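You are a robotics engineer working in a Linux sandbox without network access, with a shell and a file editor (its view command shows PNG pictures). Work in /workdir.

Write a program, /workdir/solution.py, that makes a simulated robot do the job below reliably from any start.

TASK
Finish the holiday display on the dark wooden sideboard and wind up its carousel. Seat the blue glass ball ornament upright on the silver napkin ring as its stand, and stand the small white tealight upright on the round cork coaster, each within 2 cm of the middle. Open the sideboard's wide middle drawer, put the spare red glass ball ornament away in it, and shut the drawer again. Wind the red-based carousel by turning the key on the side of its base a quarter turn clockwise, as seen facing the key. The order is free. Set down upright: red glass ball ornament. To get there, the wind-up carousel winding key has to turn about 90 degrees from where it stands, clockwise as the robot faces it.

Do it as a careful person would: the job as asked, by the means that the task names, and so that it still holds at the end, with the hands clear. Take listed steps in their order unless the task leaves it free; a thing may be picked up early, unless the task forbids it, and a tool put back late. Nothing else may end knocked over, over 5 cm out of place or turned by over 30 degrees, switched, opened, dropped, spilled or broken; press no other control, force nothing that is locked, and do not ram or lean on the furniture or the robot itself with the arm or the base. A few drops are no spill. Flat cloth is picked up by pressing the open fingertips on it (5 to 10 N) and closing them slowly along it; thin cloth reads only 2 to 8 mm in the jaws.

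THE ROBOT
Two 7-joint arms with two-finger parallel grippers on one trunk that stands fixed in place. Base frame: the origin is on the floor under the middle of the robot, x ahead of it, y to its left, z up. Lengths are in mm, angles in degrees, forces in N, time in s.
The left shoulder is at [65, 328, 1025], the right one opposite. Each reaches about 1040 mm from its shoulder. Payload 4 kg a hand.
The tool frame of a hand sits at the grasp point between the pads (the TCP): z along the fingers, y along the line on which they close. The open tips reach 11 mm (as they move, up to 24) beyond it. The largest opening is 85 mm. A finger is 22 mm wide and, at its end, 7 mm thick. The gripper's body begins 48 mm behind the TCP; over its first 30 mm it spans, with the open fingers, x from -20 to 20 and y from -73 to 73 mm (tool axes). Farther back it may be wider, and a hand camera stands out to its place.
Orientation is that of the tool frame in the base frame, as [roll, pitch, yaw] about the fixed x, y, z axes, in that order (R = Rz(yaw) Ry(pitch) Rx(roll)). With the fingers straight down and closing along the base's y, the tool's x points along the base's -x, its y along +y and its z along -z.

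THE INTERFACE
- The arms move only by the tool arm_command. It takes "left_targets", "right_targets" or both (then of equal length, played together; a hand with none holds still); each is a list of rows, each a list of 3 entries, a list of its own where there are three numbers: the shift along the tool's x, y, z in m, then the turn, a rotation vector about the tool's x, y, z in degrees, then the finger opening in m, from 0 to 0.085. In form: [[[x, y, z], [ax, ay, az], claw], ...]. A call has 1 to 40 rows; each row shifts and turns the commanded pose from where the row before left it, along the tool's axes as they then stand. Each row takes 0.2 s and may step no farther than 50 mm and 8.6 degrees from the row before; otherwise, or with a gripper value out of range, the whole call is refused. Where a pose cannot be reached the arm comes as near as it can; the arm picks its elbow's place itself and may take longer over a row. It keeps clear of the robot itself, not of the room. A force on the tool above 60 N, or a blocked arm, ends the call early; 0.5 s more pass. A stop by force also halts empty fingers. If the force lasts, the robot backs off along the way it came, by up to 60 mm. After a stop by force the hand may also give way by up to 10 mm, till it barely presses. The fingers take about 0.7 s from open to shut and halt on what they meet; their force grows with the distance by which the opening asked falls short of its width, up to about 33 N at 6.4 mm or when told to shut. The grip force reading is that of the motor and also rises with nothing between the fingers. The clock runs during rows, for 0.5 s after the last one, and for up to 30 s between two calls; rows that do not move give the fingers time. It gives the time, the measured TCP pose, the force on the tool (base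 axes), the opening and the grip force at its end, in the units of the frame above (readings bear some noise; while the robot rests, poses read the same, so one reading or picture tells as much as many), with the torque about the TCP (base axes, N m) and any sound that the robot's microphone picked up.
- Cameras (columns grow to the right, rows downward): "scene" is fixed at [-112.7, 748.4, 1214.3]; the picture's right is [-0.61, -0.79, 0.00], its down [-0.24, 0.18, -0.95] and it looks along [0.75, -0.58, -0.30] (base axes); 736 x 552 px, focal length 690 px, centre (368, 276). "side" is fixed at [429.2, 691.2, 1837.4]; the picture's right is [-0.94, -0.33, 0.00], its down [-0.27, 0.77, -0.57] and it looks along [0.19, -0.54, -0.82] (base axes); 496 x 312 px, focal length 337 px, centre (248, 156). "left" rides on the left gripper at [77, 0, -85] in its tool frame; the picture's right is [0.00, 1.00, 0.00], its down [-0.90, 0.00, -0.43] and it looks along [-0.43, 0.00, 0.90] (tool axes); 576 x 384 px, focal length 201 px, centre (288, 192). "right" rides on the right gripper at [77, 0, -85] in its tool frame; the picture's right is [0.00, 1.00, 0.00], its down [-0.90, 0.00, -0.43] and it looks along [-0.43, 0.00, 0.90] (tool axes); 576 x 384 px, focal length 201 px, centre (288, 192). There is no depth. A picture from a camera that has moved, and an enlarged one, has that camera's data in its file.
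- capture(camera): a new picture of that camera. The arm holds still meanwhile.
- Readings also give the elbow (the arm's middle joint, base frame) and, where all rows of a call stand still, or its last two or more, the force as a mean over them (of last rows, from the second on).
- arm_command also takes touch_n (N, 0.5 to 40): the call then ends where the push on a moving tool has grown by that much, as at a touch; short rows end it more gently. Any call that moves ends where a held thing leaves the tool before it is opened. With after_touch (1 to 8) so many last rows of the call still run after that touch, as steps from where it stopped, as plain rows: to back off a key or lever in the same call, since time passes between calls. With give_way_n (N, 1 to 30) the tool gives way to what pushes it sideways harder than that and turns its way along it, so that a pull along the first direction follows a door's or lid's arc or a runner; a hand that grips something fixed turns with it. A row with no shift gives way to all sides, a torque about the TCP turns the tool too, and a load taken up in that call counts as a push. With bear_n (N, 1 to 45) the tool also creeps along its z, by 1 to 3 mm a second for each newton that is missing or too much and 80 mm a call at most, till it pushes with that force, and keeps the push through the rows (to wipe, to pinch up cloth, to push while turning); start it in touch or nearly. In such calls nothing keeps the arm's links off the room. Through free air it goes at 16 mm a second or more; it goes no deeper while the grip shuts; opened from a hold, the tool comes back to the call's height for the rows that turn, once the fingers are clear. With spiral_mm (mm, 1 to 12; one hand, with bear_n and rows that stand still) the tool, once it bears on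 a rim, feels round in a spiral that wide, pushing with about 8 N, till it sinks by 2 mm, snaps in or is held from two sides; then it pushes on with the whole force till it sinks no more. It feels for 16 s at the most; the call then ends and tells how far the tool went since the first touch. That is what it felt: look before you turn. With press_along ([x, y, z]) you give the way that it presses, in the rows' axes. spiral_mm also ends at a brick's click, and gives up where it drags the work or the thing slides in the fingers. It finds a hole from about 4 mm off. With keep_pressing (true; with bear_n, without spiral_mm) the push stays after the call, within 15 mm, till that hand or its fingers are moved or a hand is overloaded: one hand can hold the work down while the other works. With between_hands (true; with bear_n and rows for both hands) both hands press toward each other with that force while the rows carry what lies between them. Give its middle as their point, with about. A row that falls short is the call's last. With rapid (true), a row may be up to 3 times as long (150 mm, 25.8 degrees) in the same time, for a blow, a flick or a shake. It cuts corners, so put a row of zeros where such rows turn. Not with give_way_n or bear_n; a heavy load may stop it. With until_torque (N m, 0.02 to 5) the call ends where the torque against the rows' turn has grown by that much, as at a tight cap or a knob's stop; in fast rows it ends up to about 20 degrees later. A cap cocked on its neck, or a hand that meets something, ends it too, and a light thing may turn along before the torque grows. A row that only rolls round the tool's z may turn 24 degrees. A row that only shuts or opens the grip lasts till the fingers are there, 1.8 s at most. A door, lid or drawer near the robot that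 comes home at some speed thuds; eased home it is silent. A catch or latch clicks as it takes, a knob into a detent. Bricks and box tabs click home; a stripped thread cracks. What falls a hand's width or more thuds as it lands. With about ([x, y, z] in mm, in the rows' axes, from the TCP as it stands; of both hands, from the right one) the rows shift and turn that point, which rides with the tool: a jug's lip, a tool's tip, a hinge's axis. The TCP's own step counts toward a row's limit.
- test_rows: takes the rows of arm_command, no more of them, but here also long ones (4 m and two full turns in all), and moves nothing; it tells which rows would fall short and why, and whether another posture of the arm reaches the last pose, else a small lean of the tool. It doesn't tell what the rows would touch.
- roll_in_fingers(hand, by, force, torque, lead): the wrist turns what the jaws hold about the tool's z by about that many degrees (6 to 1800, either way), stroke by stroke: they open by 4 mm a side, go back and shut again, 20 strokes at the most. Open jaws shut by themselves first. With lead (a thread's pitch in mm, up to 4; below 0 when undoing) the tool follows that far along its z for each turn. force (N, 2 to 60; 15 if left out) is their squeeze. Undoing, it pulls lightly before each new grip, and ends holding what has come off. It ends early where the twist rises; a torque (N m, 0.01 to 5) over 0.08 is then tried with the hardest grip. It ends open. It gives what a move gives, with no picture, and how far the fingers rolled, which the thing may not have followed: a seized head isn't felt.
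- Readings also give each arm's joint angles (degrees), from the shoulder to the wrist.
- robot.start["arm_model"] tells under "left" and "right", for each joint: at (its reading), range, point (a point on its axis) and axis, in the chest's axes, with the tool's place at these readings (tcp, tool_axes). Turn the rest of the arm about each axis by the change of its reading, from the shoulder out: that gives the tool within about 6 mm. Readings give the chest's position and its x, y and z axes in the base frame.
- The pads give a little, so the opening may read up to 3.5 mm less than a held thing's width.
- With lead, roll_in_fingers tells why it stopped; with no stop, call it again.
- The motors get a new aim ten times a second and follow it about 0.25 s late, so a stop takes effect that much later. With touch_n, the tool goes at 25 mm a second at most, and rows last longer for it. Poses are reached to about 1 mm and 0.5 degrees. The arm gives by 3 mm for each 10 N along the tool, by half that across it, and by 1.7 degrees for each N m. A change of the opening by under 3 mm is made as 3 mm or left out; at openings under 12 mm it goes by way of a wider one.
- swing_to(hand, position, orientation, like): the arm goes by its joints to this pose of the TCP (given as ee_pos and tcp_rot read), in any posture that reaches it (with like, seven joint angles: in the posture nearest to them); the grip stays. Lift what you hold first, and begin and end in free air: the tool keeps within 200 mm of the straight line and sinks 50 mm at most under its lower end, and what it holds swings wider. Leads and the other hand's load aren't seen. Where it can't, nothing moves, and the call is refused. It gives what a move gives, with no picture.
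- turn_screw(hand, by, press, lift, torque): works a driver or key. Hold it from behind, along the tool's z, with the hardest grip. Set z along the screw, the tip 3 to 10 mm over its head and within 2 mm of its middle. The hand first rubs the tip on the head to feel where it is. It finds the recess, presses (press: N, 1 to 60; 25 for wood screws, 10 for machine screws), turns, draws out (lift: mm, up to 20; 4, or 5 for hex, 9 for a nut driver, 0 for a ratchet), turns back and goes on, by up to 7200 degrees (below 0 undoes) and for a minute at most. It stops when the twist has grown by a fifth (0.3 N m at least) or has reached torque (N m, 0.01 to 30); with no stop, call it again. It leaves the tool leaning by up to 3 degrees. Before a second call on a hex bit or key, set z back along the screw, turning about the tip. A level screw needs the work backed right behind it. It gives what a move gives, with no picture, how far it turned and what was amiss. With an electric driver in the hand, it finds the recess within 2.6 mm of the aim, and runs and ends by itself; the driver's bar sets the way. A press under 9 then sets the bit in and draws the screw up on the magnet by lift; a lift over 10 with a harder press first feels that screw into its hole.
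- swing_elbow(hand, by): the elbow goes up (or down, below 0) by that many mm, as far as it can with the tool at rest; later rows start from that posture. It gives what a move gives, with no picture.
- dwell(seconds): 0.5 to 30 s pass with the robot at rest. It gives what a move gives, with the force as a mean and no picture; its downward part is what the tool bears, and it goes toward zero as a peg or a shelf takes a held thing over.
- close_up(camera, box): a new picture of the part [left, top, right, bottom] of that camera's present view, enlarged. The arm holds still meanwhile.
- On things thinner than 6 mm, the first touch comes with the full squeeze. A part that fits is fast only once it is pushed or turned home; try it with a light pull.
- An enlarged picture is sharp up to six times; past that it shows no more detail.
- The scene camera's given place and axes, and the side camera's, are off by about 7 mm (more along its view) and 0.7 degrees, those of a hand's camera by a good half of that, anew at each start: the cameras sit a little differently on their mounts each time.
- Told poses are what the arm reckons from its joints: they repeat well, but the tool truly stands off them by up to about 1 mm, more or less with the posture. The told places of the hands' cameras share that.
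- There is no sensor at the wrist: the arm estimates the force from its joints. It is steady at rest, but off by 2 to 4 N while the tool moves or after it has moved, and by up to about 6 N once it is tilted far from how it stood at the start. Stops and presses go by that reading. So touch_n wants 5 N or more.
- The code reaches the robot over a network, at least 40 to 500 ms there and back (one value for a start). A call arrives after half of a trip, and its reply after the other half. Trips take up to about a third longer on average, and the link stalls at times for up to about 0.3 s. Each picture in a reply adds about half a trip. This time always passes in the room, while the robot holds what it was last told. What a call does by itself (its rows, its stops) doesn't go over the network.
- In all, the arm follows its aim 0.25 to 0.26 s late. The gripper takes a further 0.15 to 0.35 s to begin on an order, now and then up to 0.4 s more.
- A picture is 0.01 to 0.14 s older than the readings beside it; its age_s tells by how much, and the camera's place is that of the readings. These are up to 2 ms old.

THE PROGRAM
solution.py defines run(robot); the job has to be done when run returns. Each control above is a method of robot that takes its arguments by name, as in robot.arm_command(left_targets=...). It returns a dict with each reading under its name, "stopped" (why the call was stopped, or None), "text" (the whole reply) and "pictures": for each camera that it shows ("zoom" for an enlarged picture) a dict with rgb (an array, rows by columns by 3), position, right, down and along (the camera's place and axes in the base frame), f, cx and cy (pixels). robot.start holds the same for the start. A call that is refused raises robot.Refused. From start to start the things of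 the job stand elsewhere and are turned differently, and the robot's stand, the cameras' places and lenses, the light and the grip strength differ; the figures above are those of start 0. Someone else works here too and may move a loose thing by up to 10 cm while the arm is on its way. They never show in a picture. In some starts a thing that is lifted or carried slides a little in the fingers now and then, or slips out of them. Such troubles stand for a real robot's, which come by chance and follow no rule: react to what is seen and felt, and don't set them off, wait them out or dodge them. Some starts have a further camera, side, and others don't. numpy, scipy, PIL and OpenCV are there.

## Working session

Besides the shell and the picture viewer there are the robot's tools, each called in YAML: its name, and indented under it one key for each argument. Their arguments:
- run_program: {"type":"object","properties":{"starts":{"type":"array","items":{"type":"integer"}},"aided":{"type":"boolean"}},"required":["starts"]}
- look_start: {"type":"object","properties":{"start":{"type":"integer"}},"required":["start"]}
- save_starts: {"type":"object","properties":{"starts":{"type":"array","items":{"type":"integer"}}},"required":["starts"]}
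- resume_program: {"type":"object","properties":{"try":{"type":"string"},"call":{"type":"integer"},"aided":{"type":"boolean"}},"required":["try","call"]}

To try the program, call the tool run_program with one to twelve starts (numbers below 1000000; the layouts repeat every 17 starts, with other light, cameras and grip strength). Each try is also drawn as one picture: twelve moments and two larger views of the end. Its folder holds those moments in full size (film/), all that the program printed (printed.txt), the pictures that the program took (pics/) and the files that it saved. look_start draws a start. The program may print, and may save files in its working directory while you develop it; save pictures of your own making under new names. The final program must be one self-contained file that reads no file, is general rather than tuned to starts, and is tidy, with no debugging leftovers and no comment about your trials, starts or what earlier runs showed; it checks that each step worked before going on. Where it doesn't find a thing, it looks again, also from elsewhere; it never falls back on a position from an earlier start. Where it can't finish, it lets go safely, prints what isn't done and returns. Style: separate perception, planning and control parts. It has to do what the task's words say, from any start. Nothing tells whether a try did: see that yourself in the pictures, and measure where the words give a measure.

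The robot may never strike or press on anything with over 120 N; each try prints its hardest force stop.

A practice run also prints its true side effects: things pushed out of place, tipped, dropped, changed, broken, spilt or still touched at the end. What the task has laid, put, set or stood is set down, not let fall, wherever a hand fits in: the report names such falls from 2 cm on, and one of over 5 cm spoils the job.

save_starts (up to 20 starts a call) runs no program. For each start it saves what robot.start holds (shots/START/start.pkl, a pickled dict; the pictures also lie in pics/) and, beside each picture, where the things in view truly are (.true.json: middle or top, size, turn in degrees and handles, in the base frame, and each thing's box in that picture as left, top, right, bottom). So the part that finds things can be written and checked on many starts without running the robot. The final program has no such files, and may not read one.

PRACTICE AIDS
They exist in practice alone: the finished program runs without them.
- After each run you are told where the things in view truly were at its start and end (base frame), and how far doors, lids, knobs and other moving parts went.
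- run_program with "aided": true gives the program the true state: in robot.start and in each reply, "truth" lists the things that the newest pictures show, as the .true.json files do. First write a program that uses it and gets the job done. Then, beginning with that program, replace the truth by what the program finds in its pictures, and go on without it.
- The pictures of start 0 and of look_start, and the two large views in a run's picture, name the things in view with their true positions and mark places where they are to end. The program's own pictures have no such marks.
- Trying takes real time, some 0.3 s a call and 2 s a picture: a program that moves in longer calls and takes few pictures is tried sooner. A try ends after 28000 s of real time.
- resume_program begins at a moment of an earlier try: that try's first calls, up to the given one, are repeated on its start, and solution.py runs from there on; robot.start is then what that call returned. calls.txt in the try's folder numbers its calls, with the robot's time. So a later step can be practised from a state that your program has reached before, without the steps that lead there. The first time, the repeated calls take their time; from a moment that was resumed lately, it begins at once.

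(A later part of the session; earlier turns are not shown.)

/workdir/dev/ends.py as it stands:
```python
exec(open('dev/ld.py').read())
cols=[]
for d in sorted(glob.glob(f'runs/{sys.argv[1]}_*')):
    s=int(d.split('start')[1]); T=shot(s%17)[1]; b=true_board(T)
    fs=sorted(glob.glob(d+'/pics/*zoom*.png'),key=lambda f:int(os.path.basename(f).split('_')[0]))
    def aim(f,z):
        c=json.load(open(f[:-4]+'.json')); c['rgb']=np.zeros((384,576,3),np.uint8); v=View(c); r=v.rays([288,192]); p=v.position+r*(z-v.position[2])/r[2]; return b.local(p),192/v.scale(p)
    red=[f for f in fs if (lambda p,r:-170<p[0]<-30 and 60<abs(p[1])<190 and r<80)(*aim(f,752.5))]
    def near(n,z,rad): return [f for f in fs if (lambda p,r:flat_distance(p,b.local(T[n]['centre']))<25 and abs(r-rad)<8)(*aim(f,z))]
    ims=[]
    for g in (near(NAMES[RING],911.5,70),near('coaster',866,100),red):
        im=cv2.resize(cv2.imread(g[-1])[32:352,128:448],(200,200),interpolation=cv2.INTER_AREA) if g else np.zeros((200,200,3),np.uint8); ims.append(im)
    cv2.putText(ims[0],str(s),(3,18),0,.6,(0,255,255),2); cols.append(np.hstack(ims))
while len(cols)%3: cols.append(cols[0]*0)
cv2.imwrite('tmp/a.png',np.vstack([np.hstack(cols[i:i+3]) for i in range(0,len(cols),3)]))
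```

run_program:
  starts: [772840,222747,430338,336288,27437,405797,465661,188301,165720,297315,209268,539536]

```text
start 772840: the program ran to its end; ended at 379 s after 180 calls; force stops 0; side effects: none; picture: runs/025_start772840/film.png
truly, at the start (base frame, mm): lowboy middle drawer middle [852.0, 375.0, 749.0], slid to 0.0 (shut 0.0, open 320.0); blue glass ornament middle [895.0, 71.0, 892.0], turned -59.0 degrees; sterling napkin ring middle [780.0, 48.0, 874.0], turned 17.0 degrees; tealight middle [760.0, 465.0, 868.0], turned -6.0 degrees; coaster middle [795.0, 202.0, 863.0], turned 168.0 degrees; red glass ornament middle [875.0, 328.0, 892.0], turned 29.0 degrees; wind-up carousel winding key middle [718.0, -133.0, 892.0], turned to 0.1 degrees (shut 0.0, open 360.0); wind-up carousel platform middle [820.0, -120.0, 997.0], turned to -0.0 degrees (shut 0.0, open 360.0); wind-up carousel middle [820.0, -120.0, 887.0], turned -90.0 degrees
truly, at the end (base frame, mm): lowboy middle drawer middle [852.0, 375.0, 749.0], slid to 0.0 (shut 0.0, open 320.0); blue glass ornament middle [780.0, 47.0, 915.0], turned -39.0 degrees; sterling napkin ring middle [780.0, 47.0, 874.0], turned 17.0 degrees; tealight middle [794.0, 201.0, 874.0], turned -6.0 degrees; coaster middle [795.0, 202.0, 863.0], turned 168.0 degrees; red glass ornament middle [852.0, 235.0, 755.0], turned -1.0 degrees; wind-up carousel winding key middle [718.0, -117.0, 879.0], turned to 90.4 degrees (shut 0.0, open 360.0)
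truly, parts that move: lowboy middle drawer slides from 0 (shut) to 320 (open) mm: 0 at the start, 0 to 238.7 on the way, 0 at the end; wind-up carousel winding key turns from 0 (shut) to 360 (open) degrees: 0.1 at the start, 0.1 to 90.4 on the way, 90.4 at the end; wind-up carousel platform turns from 0 (shut) to 360 (open) degrees: -0 at the start, -0 to 221 on the way, 221 at the end; lowboy upper right drawer slides from 0 (shut) to 320 (open) mm: 0 at the start, 0 to 0 on the way, 0 at the end; lowboy lower right drawer slides from 0 (shut) to 320 (open) mm: 0 at the start, 0 to 0 on the way, 0 at the end; lowboy upper left drawer slides from 0 (shut) to 320 (open) mm: 0 at the start, 0 to 0 on the way, 0 at the end
The job is done.

start 222747: the program ran to its end; ended at 322 s after 183 calls; force stops 0; side effects: none; picture: runs/025_start222747/film.png
truly, at the start (base frame, mm): lowboy middle drawer middle [802.0, 325.0, 749.0], slid to 0.0 (shut 0.0, open 320.0); blue glass ornament middle [853.0, 246.0, 892.0], turned 115.0 degrees; sterling napkin ring middle [859.0, 40.0, 874.0], turned -171.0 degrees; tealight middle [694.0, 237.0, 868.0], turned 51.0 degrees; coaster middle [730.0, 128.0, 863.0], turned -20.0 degrees; red glass ornament middle [808.0, 345.0, 892.0], turned 20.0 degrees; wind-up carousel winding key middle [668.0, -183.0, 892.0], turned to 0.1 degrees (shut 0.0, open 360.0); wind-up carousel platform middle [770.0, -170.0, 997.0], turned to -0.0 degrees (shut 0.0, open 360.0)
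truly, at the end (base frame, mm): lowboy middle drawer middle [802.0, 325.0, 749.0], slid to 0.0 (shut 0.0, open 320.0); blue glass ornament middle [859.0, 39.0, 915.0], turned 113.0 degrees; sterling napkin ring middle [859.0, 39.0, 874.0], turned -171.0 degrees; tealight middle [729.0, 128.0, 874.0], turned 31.0 degrees; coaster middle [730.0, 128.0, 863.0], turned -20.0 degrees; red glass ornament middle [797.0, 465.0, 755.0], turned 59.0 degrees; wind-up carousel winding key middle [668.0, -165.0, 879.0], turned to 87.6 degrees (shut 0.0, open 360.0)
truly, parts that move: lowboy middle drawer slides from 0 (shut) to 320 (open) mm: 0 at the start, 0 to 235.1 on the way, 0 at the end; wind-up carousel winding key turns from 0 (shut) to 360 (open) degrees: 0.1 at the start, 0.1 to 87.6 on the way, 87.6 at the end; wind-up carousel platform turns from 0 (shut) to 360 (open) degrees: -0 at the start, -0 to 232.3 on the way, 232.3 at the end; lowboy upper right drawer slides from 0 (shut) to 320 (open) mm: 0 at the start, 0 to 0 on the way, 0 at the end; lowboy lower right drawer slides from 0 (shut) to 320 (open) mm: 0 at the start, 0 to 0 on the way, 0 at the end; lowboy upper left drawer slides from 0 (shut) to 320 (open) mm: 0 at the start, 0 to 0 on the way, 0 at the end; lowboy lower left drawer slides from 0 (shut) to 320 (open) mm: 0 at the start, 0 to 0 on the way, 0 at the end
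The job is done.

start 430338: the program ran to its end; ended at 302 s after 178 calls; force stops 0; side effects: none; picture: runs/025_start430338/film.png
truly, at the start (base frame, mm): lowboy middle drawer middle [852.0, 375.0, 749.0], slid to 0.0 (shut 0.0, open 320.0); blue glass ornament middle [841.0, 90.0, 892.0], turned 180.0 degrees; sterling napkin ring middle [765.0, 81.0, 874.0], turned 177.0 degrees; tealight middle [771.0, 328.0, 868.0], turned 111.0 degrees; coaster middle [731.0, 190.0, 863.0], turned 180.0 degrees; red glass ornament middle [845.0, 207.0, 892.0], turned 175.0 degrees; wind-up carousel winding key middle [718.0, -133.0, 892.0], turned to 0.1 degrees (shut 0.0, open 360.0)
truly, at the end (base frame, mm): lowboy middle drawer middle [852.0, 375.0, 749.0], slid to 0.0 (shut 0.0, open 320.0); blue glass ornament middle [765.0, 82.0, 915.0], turned 179.0 degrees; sterling napkin ring middle [765.0, 82.0, 874.0], turned 177.0 degrees; tealight middle [731.0, 190.0, 874.0], turned 111.0 degrees; coaster middle [731.0, 190.0, 863.0], turned 180.0 degrees; red glass ornament middle [864.0, 234.0, 755.0], turned 155.0 degrees; wind-up carousel winding key middle [718.0, -119.0, 879.0], turned to 85.3 degrees (shut 0.0, open 360.0)
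truly, parts that move: lowboy middle drawer slides from 0 (shut) to 320 (open) mm: 0 at the start, 0 to 239.7 on the way, 0 at the end; wind-up carousel winding key turns from 0 (shut) to 360 (open) degrees: 0.1 at the start, 0.1 to 85.3 on the way, 85.3 at the end; wind-up carousel platform turns from 0 (shut) to 360 (open) degrees: -0 at the start, -0 to 199.7 on the way, 199.7 at the end; lowboy upper right drawer slides from 0 (shut) to 320 (open) mm: 0 at the start, 0 to 0 on the way, 0 at the end; lowboy lower right drawer slides from 0 (shut) to 320 (open) mm: 0 at the start, 0 to 0 on the way, 0 at the end
The job is done.

start 336288: the program ran to its end; ended at 318 s after 182 calls; force stops 0; side effects: none; picture: runs/025_start336288/film.png
truly, at the start (base frame, mm): lowboy middle drawer middle [902.0, 275.0, 749.0], slid to 0.0 (shut 0.0, open 320.0); blue glass ornament middle [979.0, 231.0, 892.0], turned 79.0 degrees; sterling napkin ring middle [844.0, -8.0, 874.0], turned -26.0 degrees; tealight middle [963.0, 72.0, 868.0], turned -147.0 degrees; coaster middle [796.0, 123.0, 863.0], turned 71.0 degrees; red glass ornament middle [900.0, 248.0, 892.0], turned 179.0 degrees; wind-up carousel winding key middle [768.0, -233.0, 892.0], turned to 0.1 degrees (shut 0.0, open 360.0)
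truly, at the end (base frame, mm): lowboy middle drawer middle [902.0, 275.0, 749.0], slid to 0.0 (shut 0.0, open 320.0); blue glass ornament middle [846.0, -8.0, 915.0], turned 70.0 degrees; sterling napkin ring middle [846.0, -8.0, 874.0], turned -26.0 degrees; tealight middle [795.0, 123.0, 874.0], turned -147.0 degrees; coaster middle [796.0, 123.0, 863.0], turned 71.0 degrees; red glass ornament middle [891.0, 143.0, 755.0], turned 138.0 degrees; wind-up carousel winding key middle [768.0, -216.0, 879.0], turned to 88.3 degrees (shut 0.0, open 360.0)
truly, parts that move: lowboy middle drawer slides from 0 (shut) to 320 (open) mm: 0 at the start, 0 to 240.1 on the way, 0 at the end; wind-up carousel winding key turns from 0 (shut) to 360 (open) degrees: 0.1 at the start, 0.1 to 88.3 on the way, 88.3 at the end; lowboy upper right drawer slides from 0 (shut) to 320 (open) mm: 0 at the start, 0 to 0 on the way, 0 at the end; wind-up carousel platform turns from 0 (shut) to 360 (open) degrees: -0 at the start, -0 to 223.8 on the way, 223.8 at the end; lowboy lower right drawer slides from 0 (shut) to 320 (open) mm: 0 at the start, 0 to 0 on the way, 0 at the end
The job is done.

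start 27437: the program ran to its end; ended at 345 s after 180 calls; force stops 0; side effects: none; picture: runs/025_start27437/film.png
truly, at the start (base frame, mm): lowboy middle drawer middle [852.0, 275.0, 749.0], slid to 0.0 (shut 0.0, open 320.0); blue glass ornament middle [858.0, 7.0, 892.0], turned 128.0 degrees; sterling napkin ring middle [734.0, -29.0, 874.0], turned -119.0 degrees; tealight middle [763.0, 289.0, 868.0], turned 160.0 degrees; coaster middle [748.0, 145.0, 863.0], turned 80.0 degrees; red glass ornament middle [896.0, 178.0, 892.0], turned 45.0 degrees; wind-up carousel winding key middle [718.0, -233.0, 892.0], turned to 0.1 degrees (shut 0.0, open 360.0); wind-up carousel platform middle [820.0, -220.0, 997.0], turned to -0.0 degrees (shut 0.0, open 360.0)
truly, at the end (base frame, mm): lowboy middle drawer middle [852.0, 275.0, 749.0], slid to 0.0 (shut 0.0, open 320.0); blue glass ornament middle [734.0, -30.0, 915.0], turned 151.0 degrees; sterling napkin ring middle [734.0, -29.0, 874.0], turned -119.0 degrees; tealight middle [749.0, 144.0, 874.0], turned 160.0 degrees; coaster middle [748.0, 145.0, 863.0], turned 80.0 degrees; red glass ornament middle [863.0, 144.0, 755.0], turned 15.0 degrees; wind-up carousel winding key middle [718.0, -219.0, 879.0], turned to 90.9 degrees (shut 0.0, open 360.0)
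truly, parts that move: lowboy middle drawer slides from 0 (shut) to 320 (open) mm: 0 at the start, 0 to 240.2 on the way, 0 at the end; wind-up carousel winding key turns from 0 (shut) to 360 (open) degrees: 0.1 at the start, 0.1 to 90.9 on the way, 90.9 at the end; wind-up carousel platform turns from 0 (shut) to 360 (open) degrees: -0 at the start, -0 to 200 on the way, 200 at the end; lowboy upper right drawer slides from 0 (shut) to 320 (open) mm: 0 at the start, 0 to 0 on the way, 0 at the end; lowboy lower right drawer slides from 0 (shut) to 320 (open) mm: 0 at the start, 0 to 0 on the way, 0 at the end
The job is done.

start 405797: the program ran to its end; ended at 366 s after 195 calls; force stops 0; side effects: none; picture: runs/025_start405797/film.png
truly, at the start (base frame, mm): lowboy middle drawer middle [902.0, 275.0, 749.0], slid to 0.0 (shut 0.0, open 320.0); blue glass ornament middle [885.0, -30.0, 892.0], turned -142.0 degrees; sterling napkin ring middle [802.0, -66.0, 874.0], turned -15.0 degrees; tealight middle [887.0, 142.0, 868.0], turned 91.0 degrees; coaster middle [795.0, 90.0, 863.0], turned 180.0 degrees; red glass ornament middle [844.0, 327.0, 892.0], turned -122.0 degrees; wind-up carousel winding key middle [768.0, -233.0, 892.0], turned to 0.1 degrees (shut 0.0, open 360.0)
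truly, at the end (base frame, mm): lowboy middle drawer middle [902.0, 275.0, 749.0], slid to 0.0 (shut 0.0, open 320.0); blue glass ornament middle [803.0, -66.0, 915.0], turned -137.0 degrees; sterling napkin ring middle [803.0, -66.0, 874.0], turned -15.0 degrees; tealight middle [794.0, 89.0, 874.0], turned 91.0 degrees; coaster middle [795.0, 90.0, 863.0], turned 180.0 degrees; red glass ornament middle [873.0, 414.0, 755.0], turned -92.0 degrees; wind-up carousel winding key middle [768.0, -217.0, 879.0], turned to 89.8 degrees (shut 0.0, open 360.0)
truly, parts that move: lowboy middle drawer slides from 0 (shut) to 320 (open) mm: 0 at the start, 0 to 239.3 on the way, 0 at the end; wind-up carousel winding key turns from 0 (shut) to 360 (open) degrees: 0.1 at the start, 0.1 to 89.8 on the way, 89.8 at the end; lowboy upper right drawer slides from 0 (shut) to 320 (open) mm: 0 at the start, 0 to 0 on the way, 0 at the end; wind-up carousel platform turns from 0 (shut) to 360 (open) degrees: -0 at the start, -0 to 242 on the way, 242 at the end; lowboy lower right drawer slides from 0 (shut) to 320 (open) mm: 0 at the start, 0 to 0 on the way, 0 at the end; lowboy upper left drawer slides from 0 (shut) to 320 (open) mm: 0 at the start, 0 to 0 on the way, 0 at the end
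While trying to seat the blue ornament on the ring: the blue ornament is no longer where it was seen.
The job is done.

start 465661: the program ran to its end; ended at 343 s after 182 calls; force stops 0; side effects: none; picture: runs/025_start465661/film.png
truly, at the start (base frame, mm): lowboy middle drawer middle [802.0, 325.0, 749.0], slid to 0.0 (shut 0.0, open 320.0); blue glass ornament middle [838.0, 110.0, 892.0], turned 64.0 degrees; sterling napkin ring middle [847.0, 19.0, 874.0], turned 100.0 degrees; tealight middle [682.0, 211.0, 868.0], turned -42.0 degrees; coaster middle [720.0, 87.0, 863.0], turned 67.0 degrees; red glass ornament middle [790.0, 329.0, 892.0], turned -2.0 degrees; wind-up carousel winding key middle [668.0, -183.0, 892.0], turned to 0.1 degrees (shut 0.0, open 360.0); wind-up carousel platform middle [770.0, -170.0, 997.0], turned to -0.0 degrees (shut 0.0, open 360.0)
truly, at the end (base frame, mm): lowboy middle drawer middle [802.0, 325.0, 749.0], slid to 0.0 (shut 0.0, open 320.0); blue glass ornament middle [847.0, 18.0, 915.0], turned 85.0 degrees; sterling napkin ring middle [847.0, 18.0, 874.0], turned 100.0 degrees; tealight middle [720.0, 87.0, 874.0], turned -63.0 degrees; coaster middle [720.0, 87.0, 863.0], turned 67.0 degrees; red glass ornament middle [810.0, 195.0, 755.0], turned -72.0 degrees; wind-up carousel winding key middle [668.0, -168.0, 879.0], turned to 87.2 degrees (shut 0.0, open 360.0)
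truly, parts that move: lowboy middle drawer slides from 0 (shut) to 320 (open) mm: 0 at the start, 0 to 236.4 on the way, 0 at the end; wind-up carousel winding key turns from 0 (shut) to 360 (open) degrees: 0.1 at the start, 0.1 to 87.2 on the way, 87.2 at the end; wind-up carousel platform turns from 0 (shut) to 360 (open) degrees: -0 at the start, -0 to 210.1 on the way, 210.1 at the end; lowboy upper right drawer slides from 0 (shut) to 320 (open) mm: 0 at the start, 0 to 0 on the way, 0 at the end; lowboy lower right drawer slides from 0 (shut) to 320 (open) mm: 0 at the start, 0 to 0 on the way, 0 at the end
The job is done.

start 188301: the program ran to its end; ended at 333 s after 183 calls; force stops 0; side effects: none; picture: runs/025_start188301/film.png
truly, at the start (base frame, mm): lowboy middle drawer middle [867.0, -337.0, 749.0], slid to 0.0 (shut 0.0, open 320.0); blue glass ornament middle [692.0, -515.0, 892.0], turned -174.0 degrees; sterling napkin ring middle [607.0, -474.0, 874.0], turned -69.0 degrees; tealight middle [870.0, -255.0, 868.0], turned -160.0 degrees; coaster middle [651.0, -382.0, 863.0], turned 135.0 degrees; red glass ornament middle [822.0, -313.0, 892.0], turned 153.0 degrees; wind-up carousel winding key middle [414.0, -602.0, 892.0], turned to 0.1 degrees (shut 0.0, open 360.0); wind-up carousel platform middle [495.0, -665.0, 997.0], turned to -0.0 degrees (shut 0.0, open 360.0); wind-up carousel middle [495.0, -665.0, 887.0], turned -135.0 degrees; village fir tree middle [904.0, -177.0, 905.0], turned 135.0 degrees
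truly, at the end (base frame, mm): lowboy middle drawer middle [867.0, -337.0, 749.0], slid to 0.0 (shut 0.0, open 320.0); blue glass ornament middle [607.0, -474.0, 915.0], turned -174.0 degrees; sterling napkin ring middle [607.0, -474.0, 874.0], turned -69.0 degrees; tealight middle [651.0, -381.0, 874.0], turned 150.0 degrees; coaster middle [651.0, -382.0, 863.0], turned 135.0 degrees; red glass ornament middle [786.0, -441.0, 755.0], turned 63.0 degrees; wind-up carousel winding key middle [424.0, -592.0, 879.0], turned to 87.4 degrees (shut 0.0, open 360.0); wind-up carousel platform middle [495.0, -664.0, 997.0], turned to 229.2 degrees (shut 0.0, open 360.0)
truly, parts that move: lowboy middle drawer slides from 0 (shut) to 320 (open) mm: 0 at the start, 0 to 241.5 on the way, 0 at the end; wind-up carousel winding key turns from 0 (shut) to 360 (open) degrees: 0.1 at the start, 0.1 to 87.4 on the way, 87.4 at the end; wind-up carousel platform turns from 0 (shut) to 360 (open) degrees: -0 at the start, -0 to 229.2 on the way, 229.2 at the end; lowboy upper right drawer slides from 0 (shut) to 320 (open) mm: 0 at the start, 0 to 0 on the way, 0 at the end; lowboy lower right drawer slides from 0 (shut) to 320 (open) mm: 0 at the start, 0 to 0 on the way, 0 at the end
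The job is done.

start 165720: the program ran to its end; ended at 367 s after 185 calls; force stops 0; side effects: none; picture: runs/025_start165720/film.png
truly, at the start (base frame, mm): lowboy middle drawer middle [802.0, 275.0, 749.0], slid to 0.0 (shut 0.0, open 320.0); blue glass ornament middle [779.0, -72.0, 892.0], turned 167.0 degrees; sterling napkin ring middle [690.0, -81.0, 874.0], turned 178.0 degrees; tealight middle [782.0, 176.0, 868.0], turned 158.0 degrees; coaster middle [720.0, 52.0, 863.0], turned 180.0 degrees; red glass ornament middle [869.0, 34.0, 892.0], turned -66.0 degrees; wind-up carousel winding key middle [668.0, -233.0, 892.0], turned to 0.1 degrees (shut 0.0, open 360.0); wind-up carousel platform middle [770.0, -220.0, 997.0], turned to -0.0 degrees (shut 0.0, open 360.0); wind-up carousel middle [770.0, -220.0, 887.0], turned -90.0 degrees
truly, at the end (base frame, mm): lowboy middle drawer middle [802.0, 275.0, 749.0], slid to 0.0 (shut 0.0, open 320.0); blue glass ornament middle [691.0, -80.0, 915.0], turned 178.0 degrees; sterling napkin ring middle [691.0, -80.0, 874.0], turned 178.0 degrees; tealight middle [719.0, 52.0, 874.0], turned 148.0 degrees; coaster middle [720.0, 52.0, 863.0], turned 180.0 degrees; red glass ornament middle [815.0, 133.0, 755.0], turned -86.0 degrees; wind-up carousel winding key middle [668.0, -219.0, 879.0], turned to 86.5 degrees (shut 0.0, open 360.0)
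truly, parts that move: lowboy middle drawer slides from 0 (shut) to 320 (open) mm: 0 at the start, 0 to 241.4 on the way, 0 at the end; wind-up carousel winding key turns from 0 (shut) to 360 (open) degrees: 0.1 at the start, 0.1 to 86.5 on the way, 86.5 at the end; wind-up carousel platform turns from 0 (shut) to 360 (open) degrees: -0 at the start, -0 to 214 on the way, 214 at the end; lowboy upper right drawer slides from 0 (shut) to 320 (open) mm: 0 at the start, 0 to 0 on the way, 0 at the end; lowboy lower right drawer slides from 0 (shut) to 320 (open) mm: 0 at the start, 0 to 0 on the way, 0 at the end
The job is done.

start 297315: the program ran to its end; ended at 320 s after 180 calls; force stops 0; side effects: none; picture: runs/025_start297315/film.png
truly, at the start (base frame, mm): lowboy middle drawer middle [902.0, 275.0, 749.0], slid to 0.0 (shut 0.0, open 320.0); blue glass ornament middle [965.0, -18.0, 892.0], turned -168.0 degrees; sterling napkin ring middle [820.0, -87.0, 874.0], turned -180.0 degrees; tealight middle [878.0, 255.0, 868.0], turned -21.0 degrees; coaster middle [804.0, 52.0, 863.0], turned 139.0 degrees; red glass ornament middle [945.0, 113.0, 892.0], turned -65.0 degrees; wind-up carousel winding key middle [768.0, -233.0, 892.0], turned to 0.1 degrees (shut 0.0, open 360.0)
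truly, at the end (base frame, mm): lowboy middle drawer middle [902.0, 275.0, 749.0], slid to 0.0 (shut 0.0, open 320.0); blue glass ornament middle [819.0, -86.0, 915.0], turned -177.0 degrees; sterling napkin ring middle [819.0, -86.0, 874.0], turned -180.0 degrees; tealight middle [804.0, 52.0, 874.0], turned -31.0 degrees; coaster middle [804.0, 52.0, 863.0], turned 139.0 degrees; red glass ornament middle [902.0, 135.0, 755.0], turned -105.0 degrees; wind-up carousel winding key middle [768.0, -217.0, 879.0], turned to 89.4 degrees (shut 0.0, open 360.0)
truly, parts that move: lowboy middle drawer slides from 0 (shut) to 320 (open) mm: 0 at the start, 0 to 239.7 on the way, 0 at the end; wind-up carousel winding key turns from 0 (shut) to 360 (open) degrees: 0.1 at the start, 0.1 to 89.4 on the way, 89.4 at the end; wind-up carousel platform turns from 0 (shut) to 360 (open) degrees: -0 at the start, -0 to 226 on the way, 226 at the end; lowboy upper right drawer slides from 0 (shut) to 320 (open) mm: 0 at the start, 0 to 0 on the way, 0 at the end; lowboy lower right drawer slides from 0 (shut) to 320 (open) mm: 0 at the start, 0 to 0 on the way, 0 at the end
The job is done.

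start 209268: the program ran to its end; ended at 355 s after 198 calls; force stops 0; side effects: none; picture: runs/025_start209268/film.png
truly, at the start (base frame, mm): lowboy middle drawer middle [852.0, 275.0, 749.0], slid to 0.0 (shut 0.0, open 320.0); blue glass ornament middle [914.0, -5.0, 892.0], turned -111.0 degrees; sterling napkin ring middle [770.0, -74.0, 874.0], turned 180.0 degrees; tealight middle [817.0, 209.0, 868.0], turned 168.0 degrees; coaster middle [745.0, 57.0, 863.0], turned 117.0 degrees; red glass ornament middle [897.0, 165.0, 892.0], turned 69.0 degrees; wind-up carousel winding key middle [718.0, -233.0, 892.0], turned to 0.1 degrees (shut 0.0, open 360.0)
truly, at the end (base frame, mm): lowboy middle drawer middle [852.0, 275.0, 749.0], slid to 0.0 (shut 0.0, open 320.0); blue glass ornament middle [771.0, -74.0, 915.0], turned -91.0 degrees; sterling napkin ring middle [771.0, -74.0, 874.0], turned 180.0 degrees; tealight middle [745.0, 56.0, 874.0], turned 144.0 degrees; coaster middle [745.0, 57.0, 863.0], turned 117.0 degrees; red glass ornament middle [865.0, 142.0, 755.0], turned 39.0 degrees; wind-up carousel winding key middle [718.0, -220.0, 879.0], turned to 88.1 degrees (shut 0.0, open 360.0)
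truly, parts that move: lowboy middle drawer slides from 0 (shut) to 320 (open) mm: 0 at the start, 0 to 239 on the way, 0 at the end; wind-up carousel winding key turns from 0 (shut) to 360 (open) degrees: 0.1 at the start, 0.1 to 88.1 on the way, 88.1 at the end; lowboy upper right drawer slides from 0 (shut) to 320 (open) mm: 0 at the start, 0 to 0 on the way, 0 at the end; wind-up carousel platform turns from 0 (shut) to 360 (open) degrees: -0 at the start, -0 to 210.8 on the way, 210.8 at the end; lowboy lower right drawer slides from 0 (shut) to 320 (open) mm: 0 at the start, 0 to 0 on the way, 0 at the end
While trying to stand the tealight on the coaster: the tealight is no longer where it was seen.
The job is done.

start 539536: the program ran to its end; ended at 318 s after 180 calls; force stops 0; side effects: none; picture: runs/025_start539536/film.png
truly, at the start (base frame, mm): lowboy middle drawer middle [902.0, 275.0, 749.0], slid to 0.0 (shut 0.0, open 320.0); blue glass ornament middle [885.0, -30.0, 892.0], turned -142.0 degrees; sterling napkin ring middle [802.0, -66.0, 874.0], turned -15.0 degrees; tealight middle [887.0, 142.0, 868.0], turned 91.0 degrees; coaster middle [795.0, 90.0, 863.0], turned 180.0 degrees; red glass ornament middle [844.0, 327.0, 892.0], turned -122.0 degrees; wind-up carousel winding key middle [768.0, -233.0, 892.0], turned to 0.1 degrees (shut 0.0, open 360.0)
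truly, at the end (base frame, mm): lowboy middle drawer middle [902.0, 275.0, 749.0], slid to 0.0 (shut 0.0, open 320.0); blue glass ornament middle [802.0, -66.0, 915.0], turned -142.0 degrees; sterling napkin ring middle [802.0, -66.0, 874.0], turned -15.0 degrees; tealight middle [794.0, 90.0, 874.0], turned 91.0 degrees; coaster middle [795.0, 90.0, 863.0], turned 180.0 degrees; red glass ornament middle [905.0, 417.0, 755.0], turned -132.0 degrees; wind-up carousel winding key middle [768.0, -217.0, 879.0], turned to 89.5 degrees (shut 0.0, open 360.0)
truly, parts that move: lowboy middle drawer slides from 0 (shut) to 320 (open) mm: 0 at the start, 0 to 238.6 on the way, 0 at the end; wind-up carousel winding key turns from 0 (shut) to 360 (open) degrees: 0.1 at the start, 0.1 to 89.5 on the way, 89.5 at the end; lowboy upper right drawer slides from 0 (shut) to 320 (open) mm: 0 at the start, 0 to 0 on the way, 0 at the end; wind-up carousel platform turns from 0 (shut) to 360 (open) degrees: -0 at the start, -0 to 228.4 on the way, 228.4 at the end; lowboy lower right drawer slides from 0 (shut) to 320 (open) mm: 0 at the start, 0 to 0 on the way, 0 at the end; lowboy upper left drawer slides from 0 (shut) to 320 (open) mm: 0 at the start, 0 to 0 on the way, 0 at the end
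The job is done.
```

```bash
cd /workdir && python3 dev/ends.py 025 && cmp solution.py tmp/solution_023.py && echo same && grep -h "While trying" runs/023_*/printed.txt runs/024_*/printed.txt runs/025_*/printed.txt; echo; grep -l "While trying" runs/02[345]_*/printed.txt; echo; cat runs/02[345]_*/printed.txt | grep -cE "^The job is done"; cat runs/02[345]_*/printed.txt | grep -c "Not done"
```

```text
same
While trying to put the red ornament into the drawer: the red ornament is no longer where it was seen.
While trying to stand the tealight on the coaster: the left hand was stopped in row 11 (left hand): the held thing left the tool; the commanded pose is now the measured one.
While trying to stand the tealight on the coaster: the tealight is no longer where it was seen.
While trying to seat the blue ornament on the ring: the blue ornament is no longer where it was seen.
While trying to seat the blue ornament on the ring: the blue ornament is no longer where it was seen.
While trying to stand the tealight on the coaster: the tealight is no longer where it was seen.
While trying to seat the blue ornament on the ring: the blue ornament is no longer where it was seen.

runs/023_start116995/printed.txt
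runs/023_start18006/printed.txt
runs/023_start818013/printed.txt
runs/024_start224986/printed.txt
runs/025_start209268/printed.txt
runs/025_start405797/printed.txt

36
0
```

View /workdir/tmp/a.png

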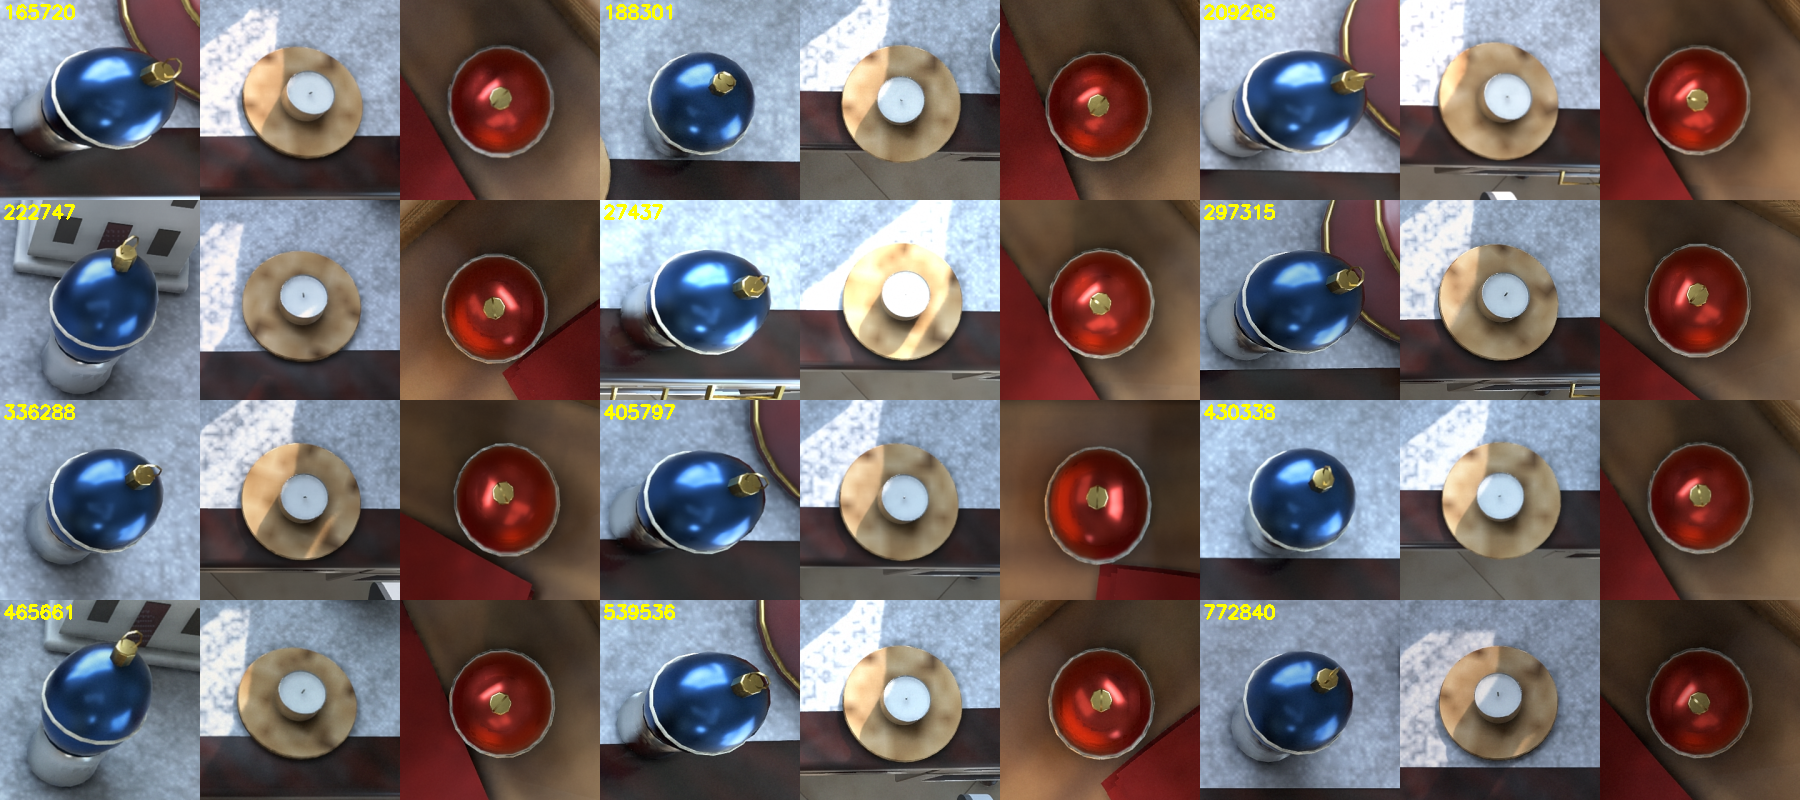

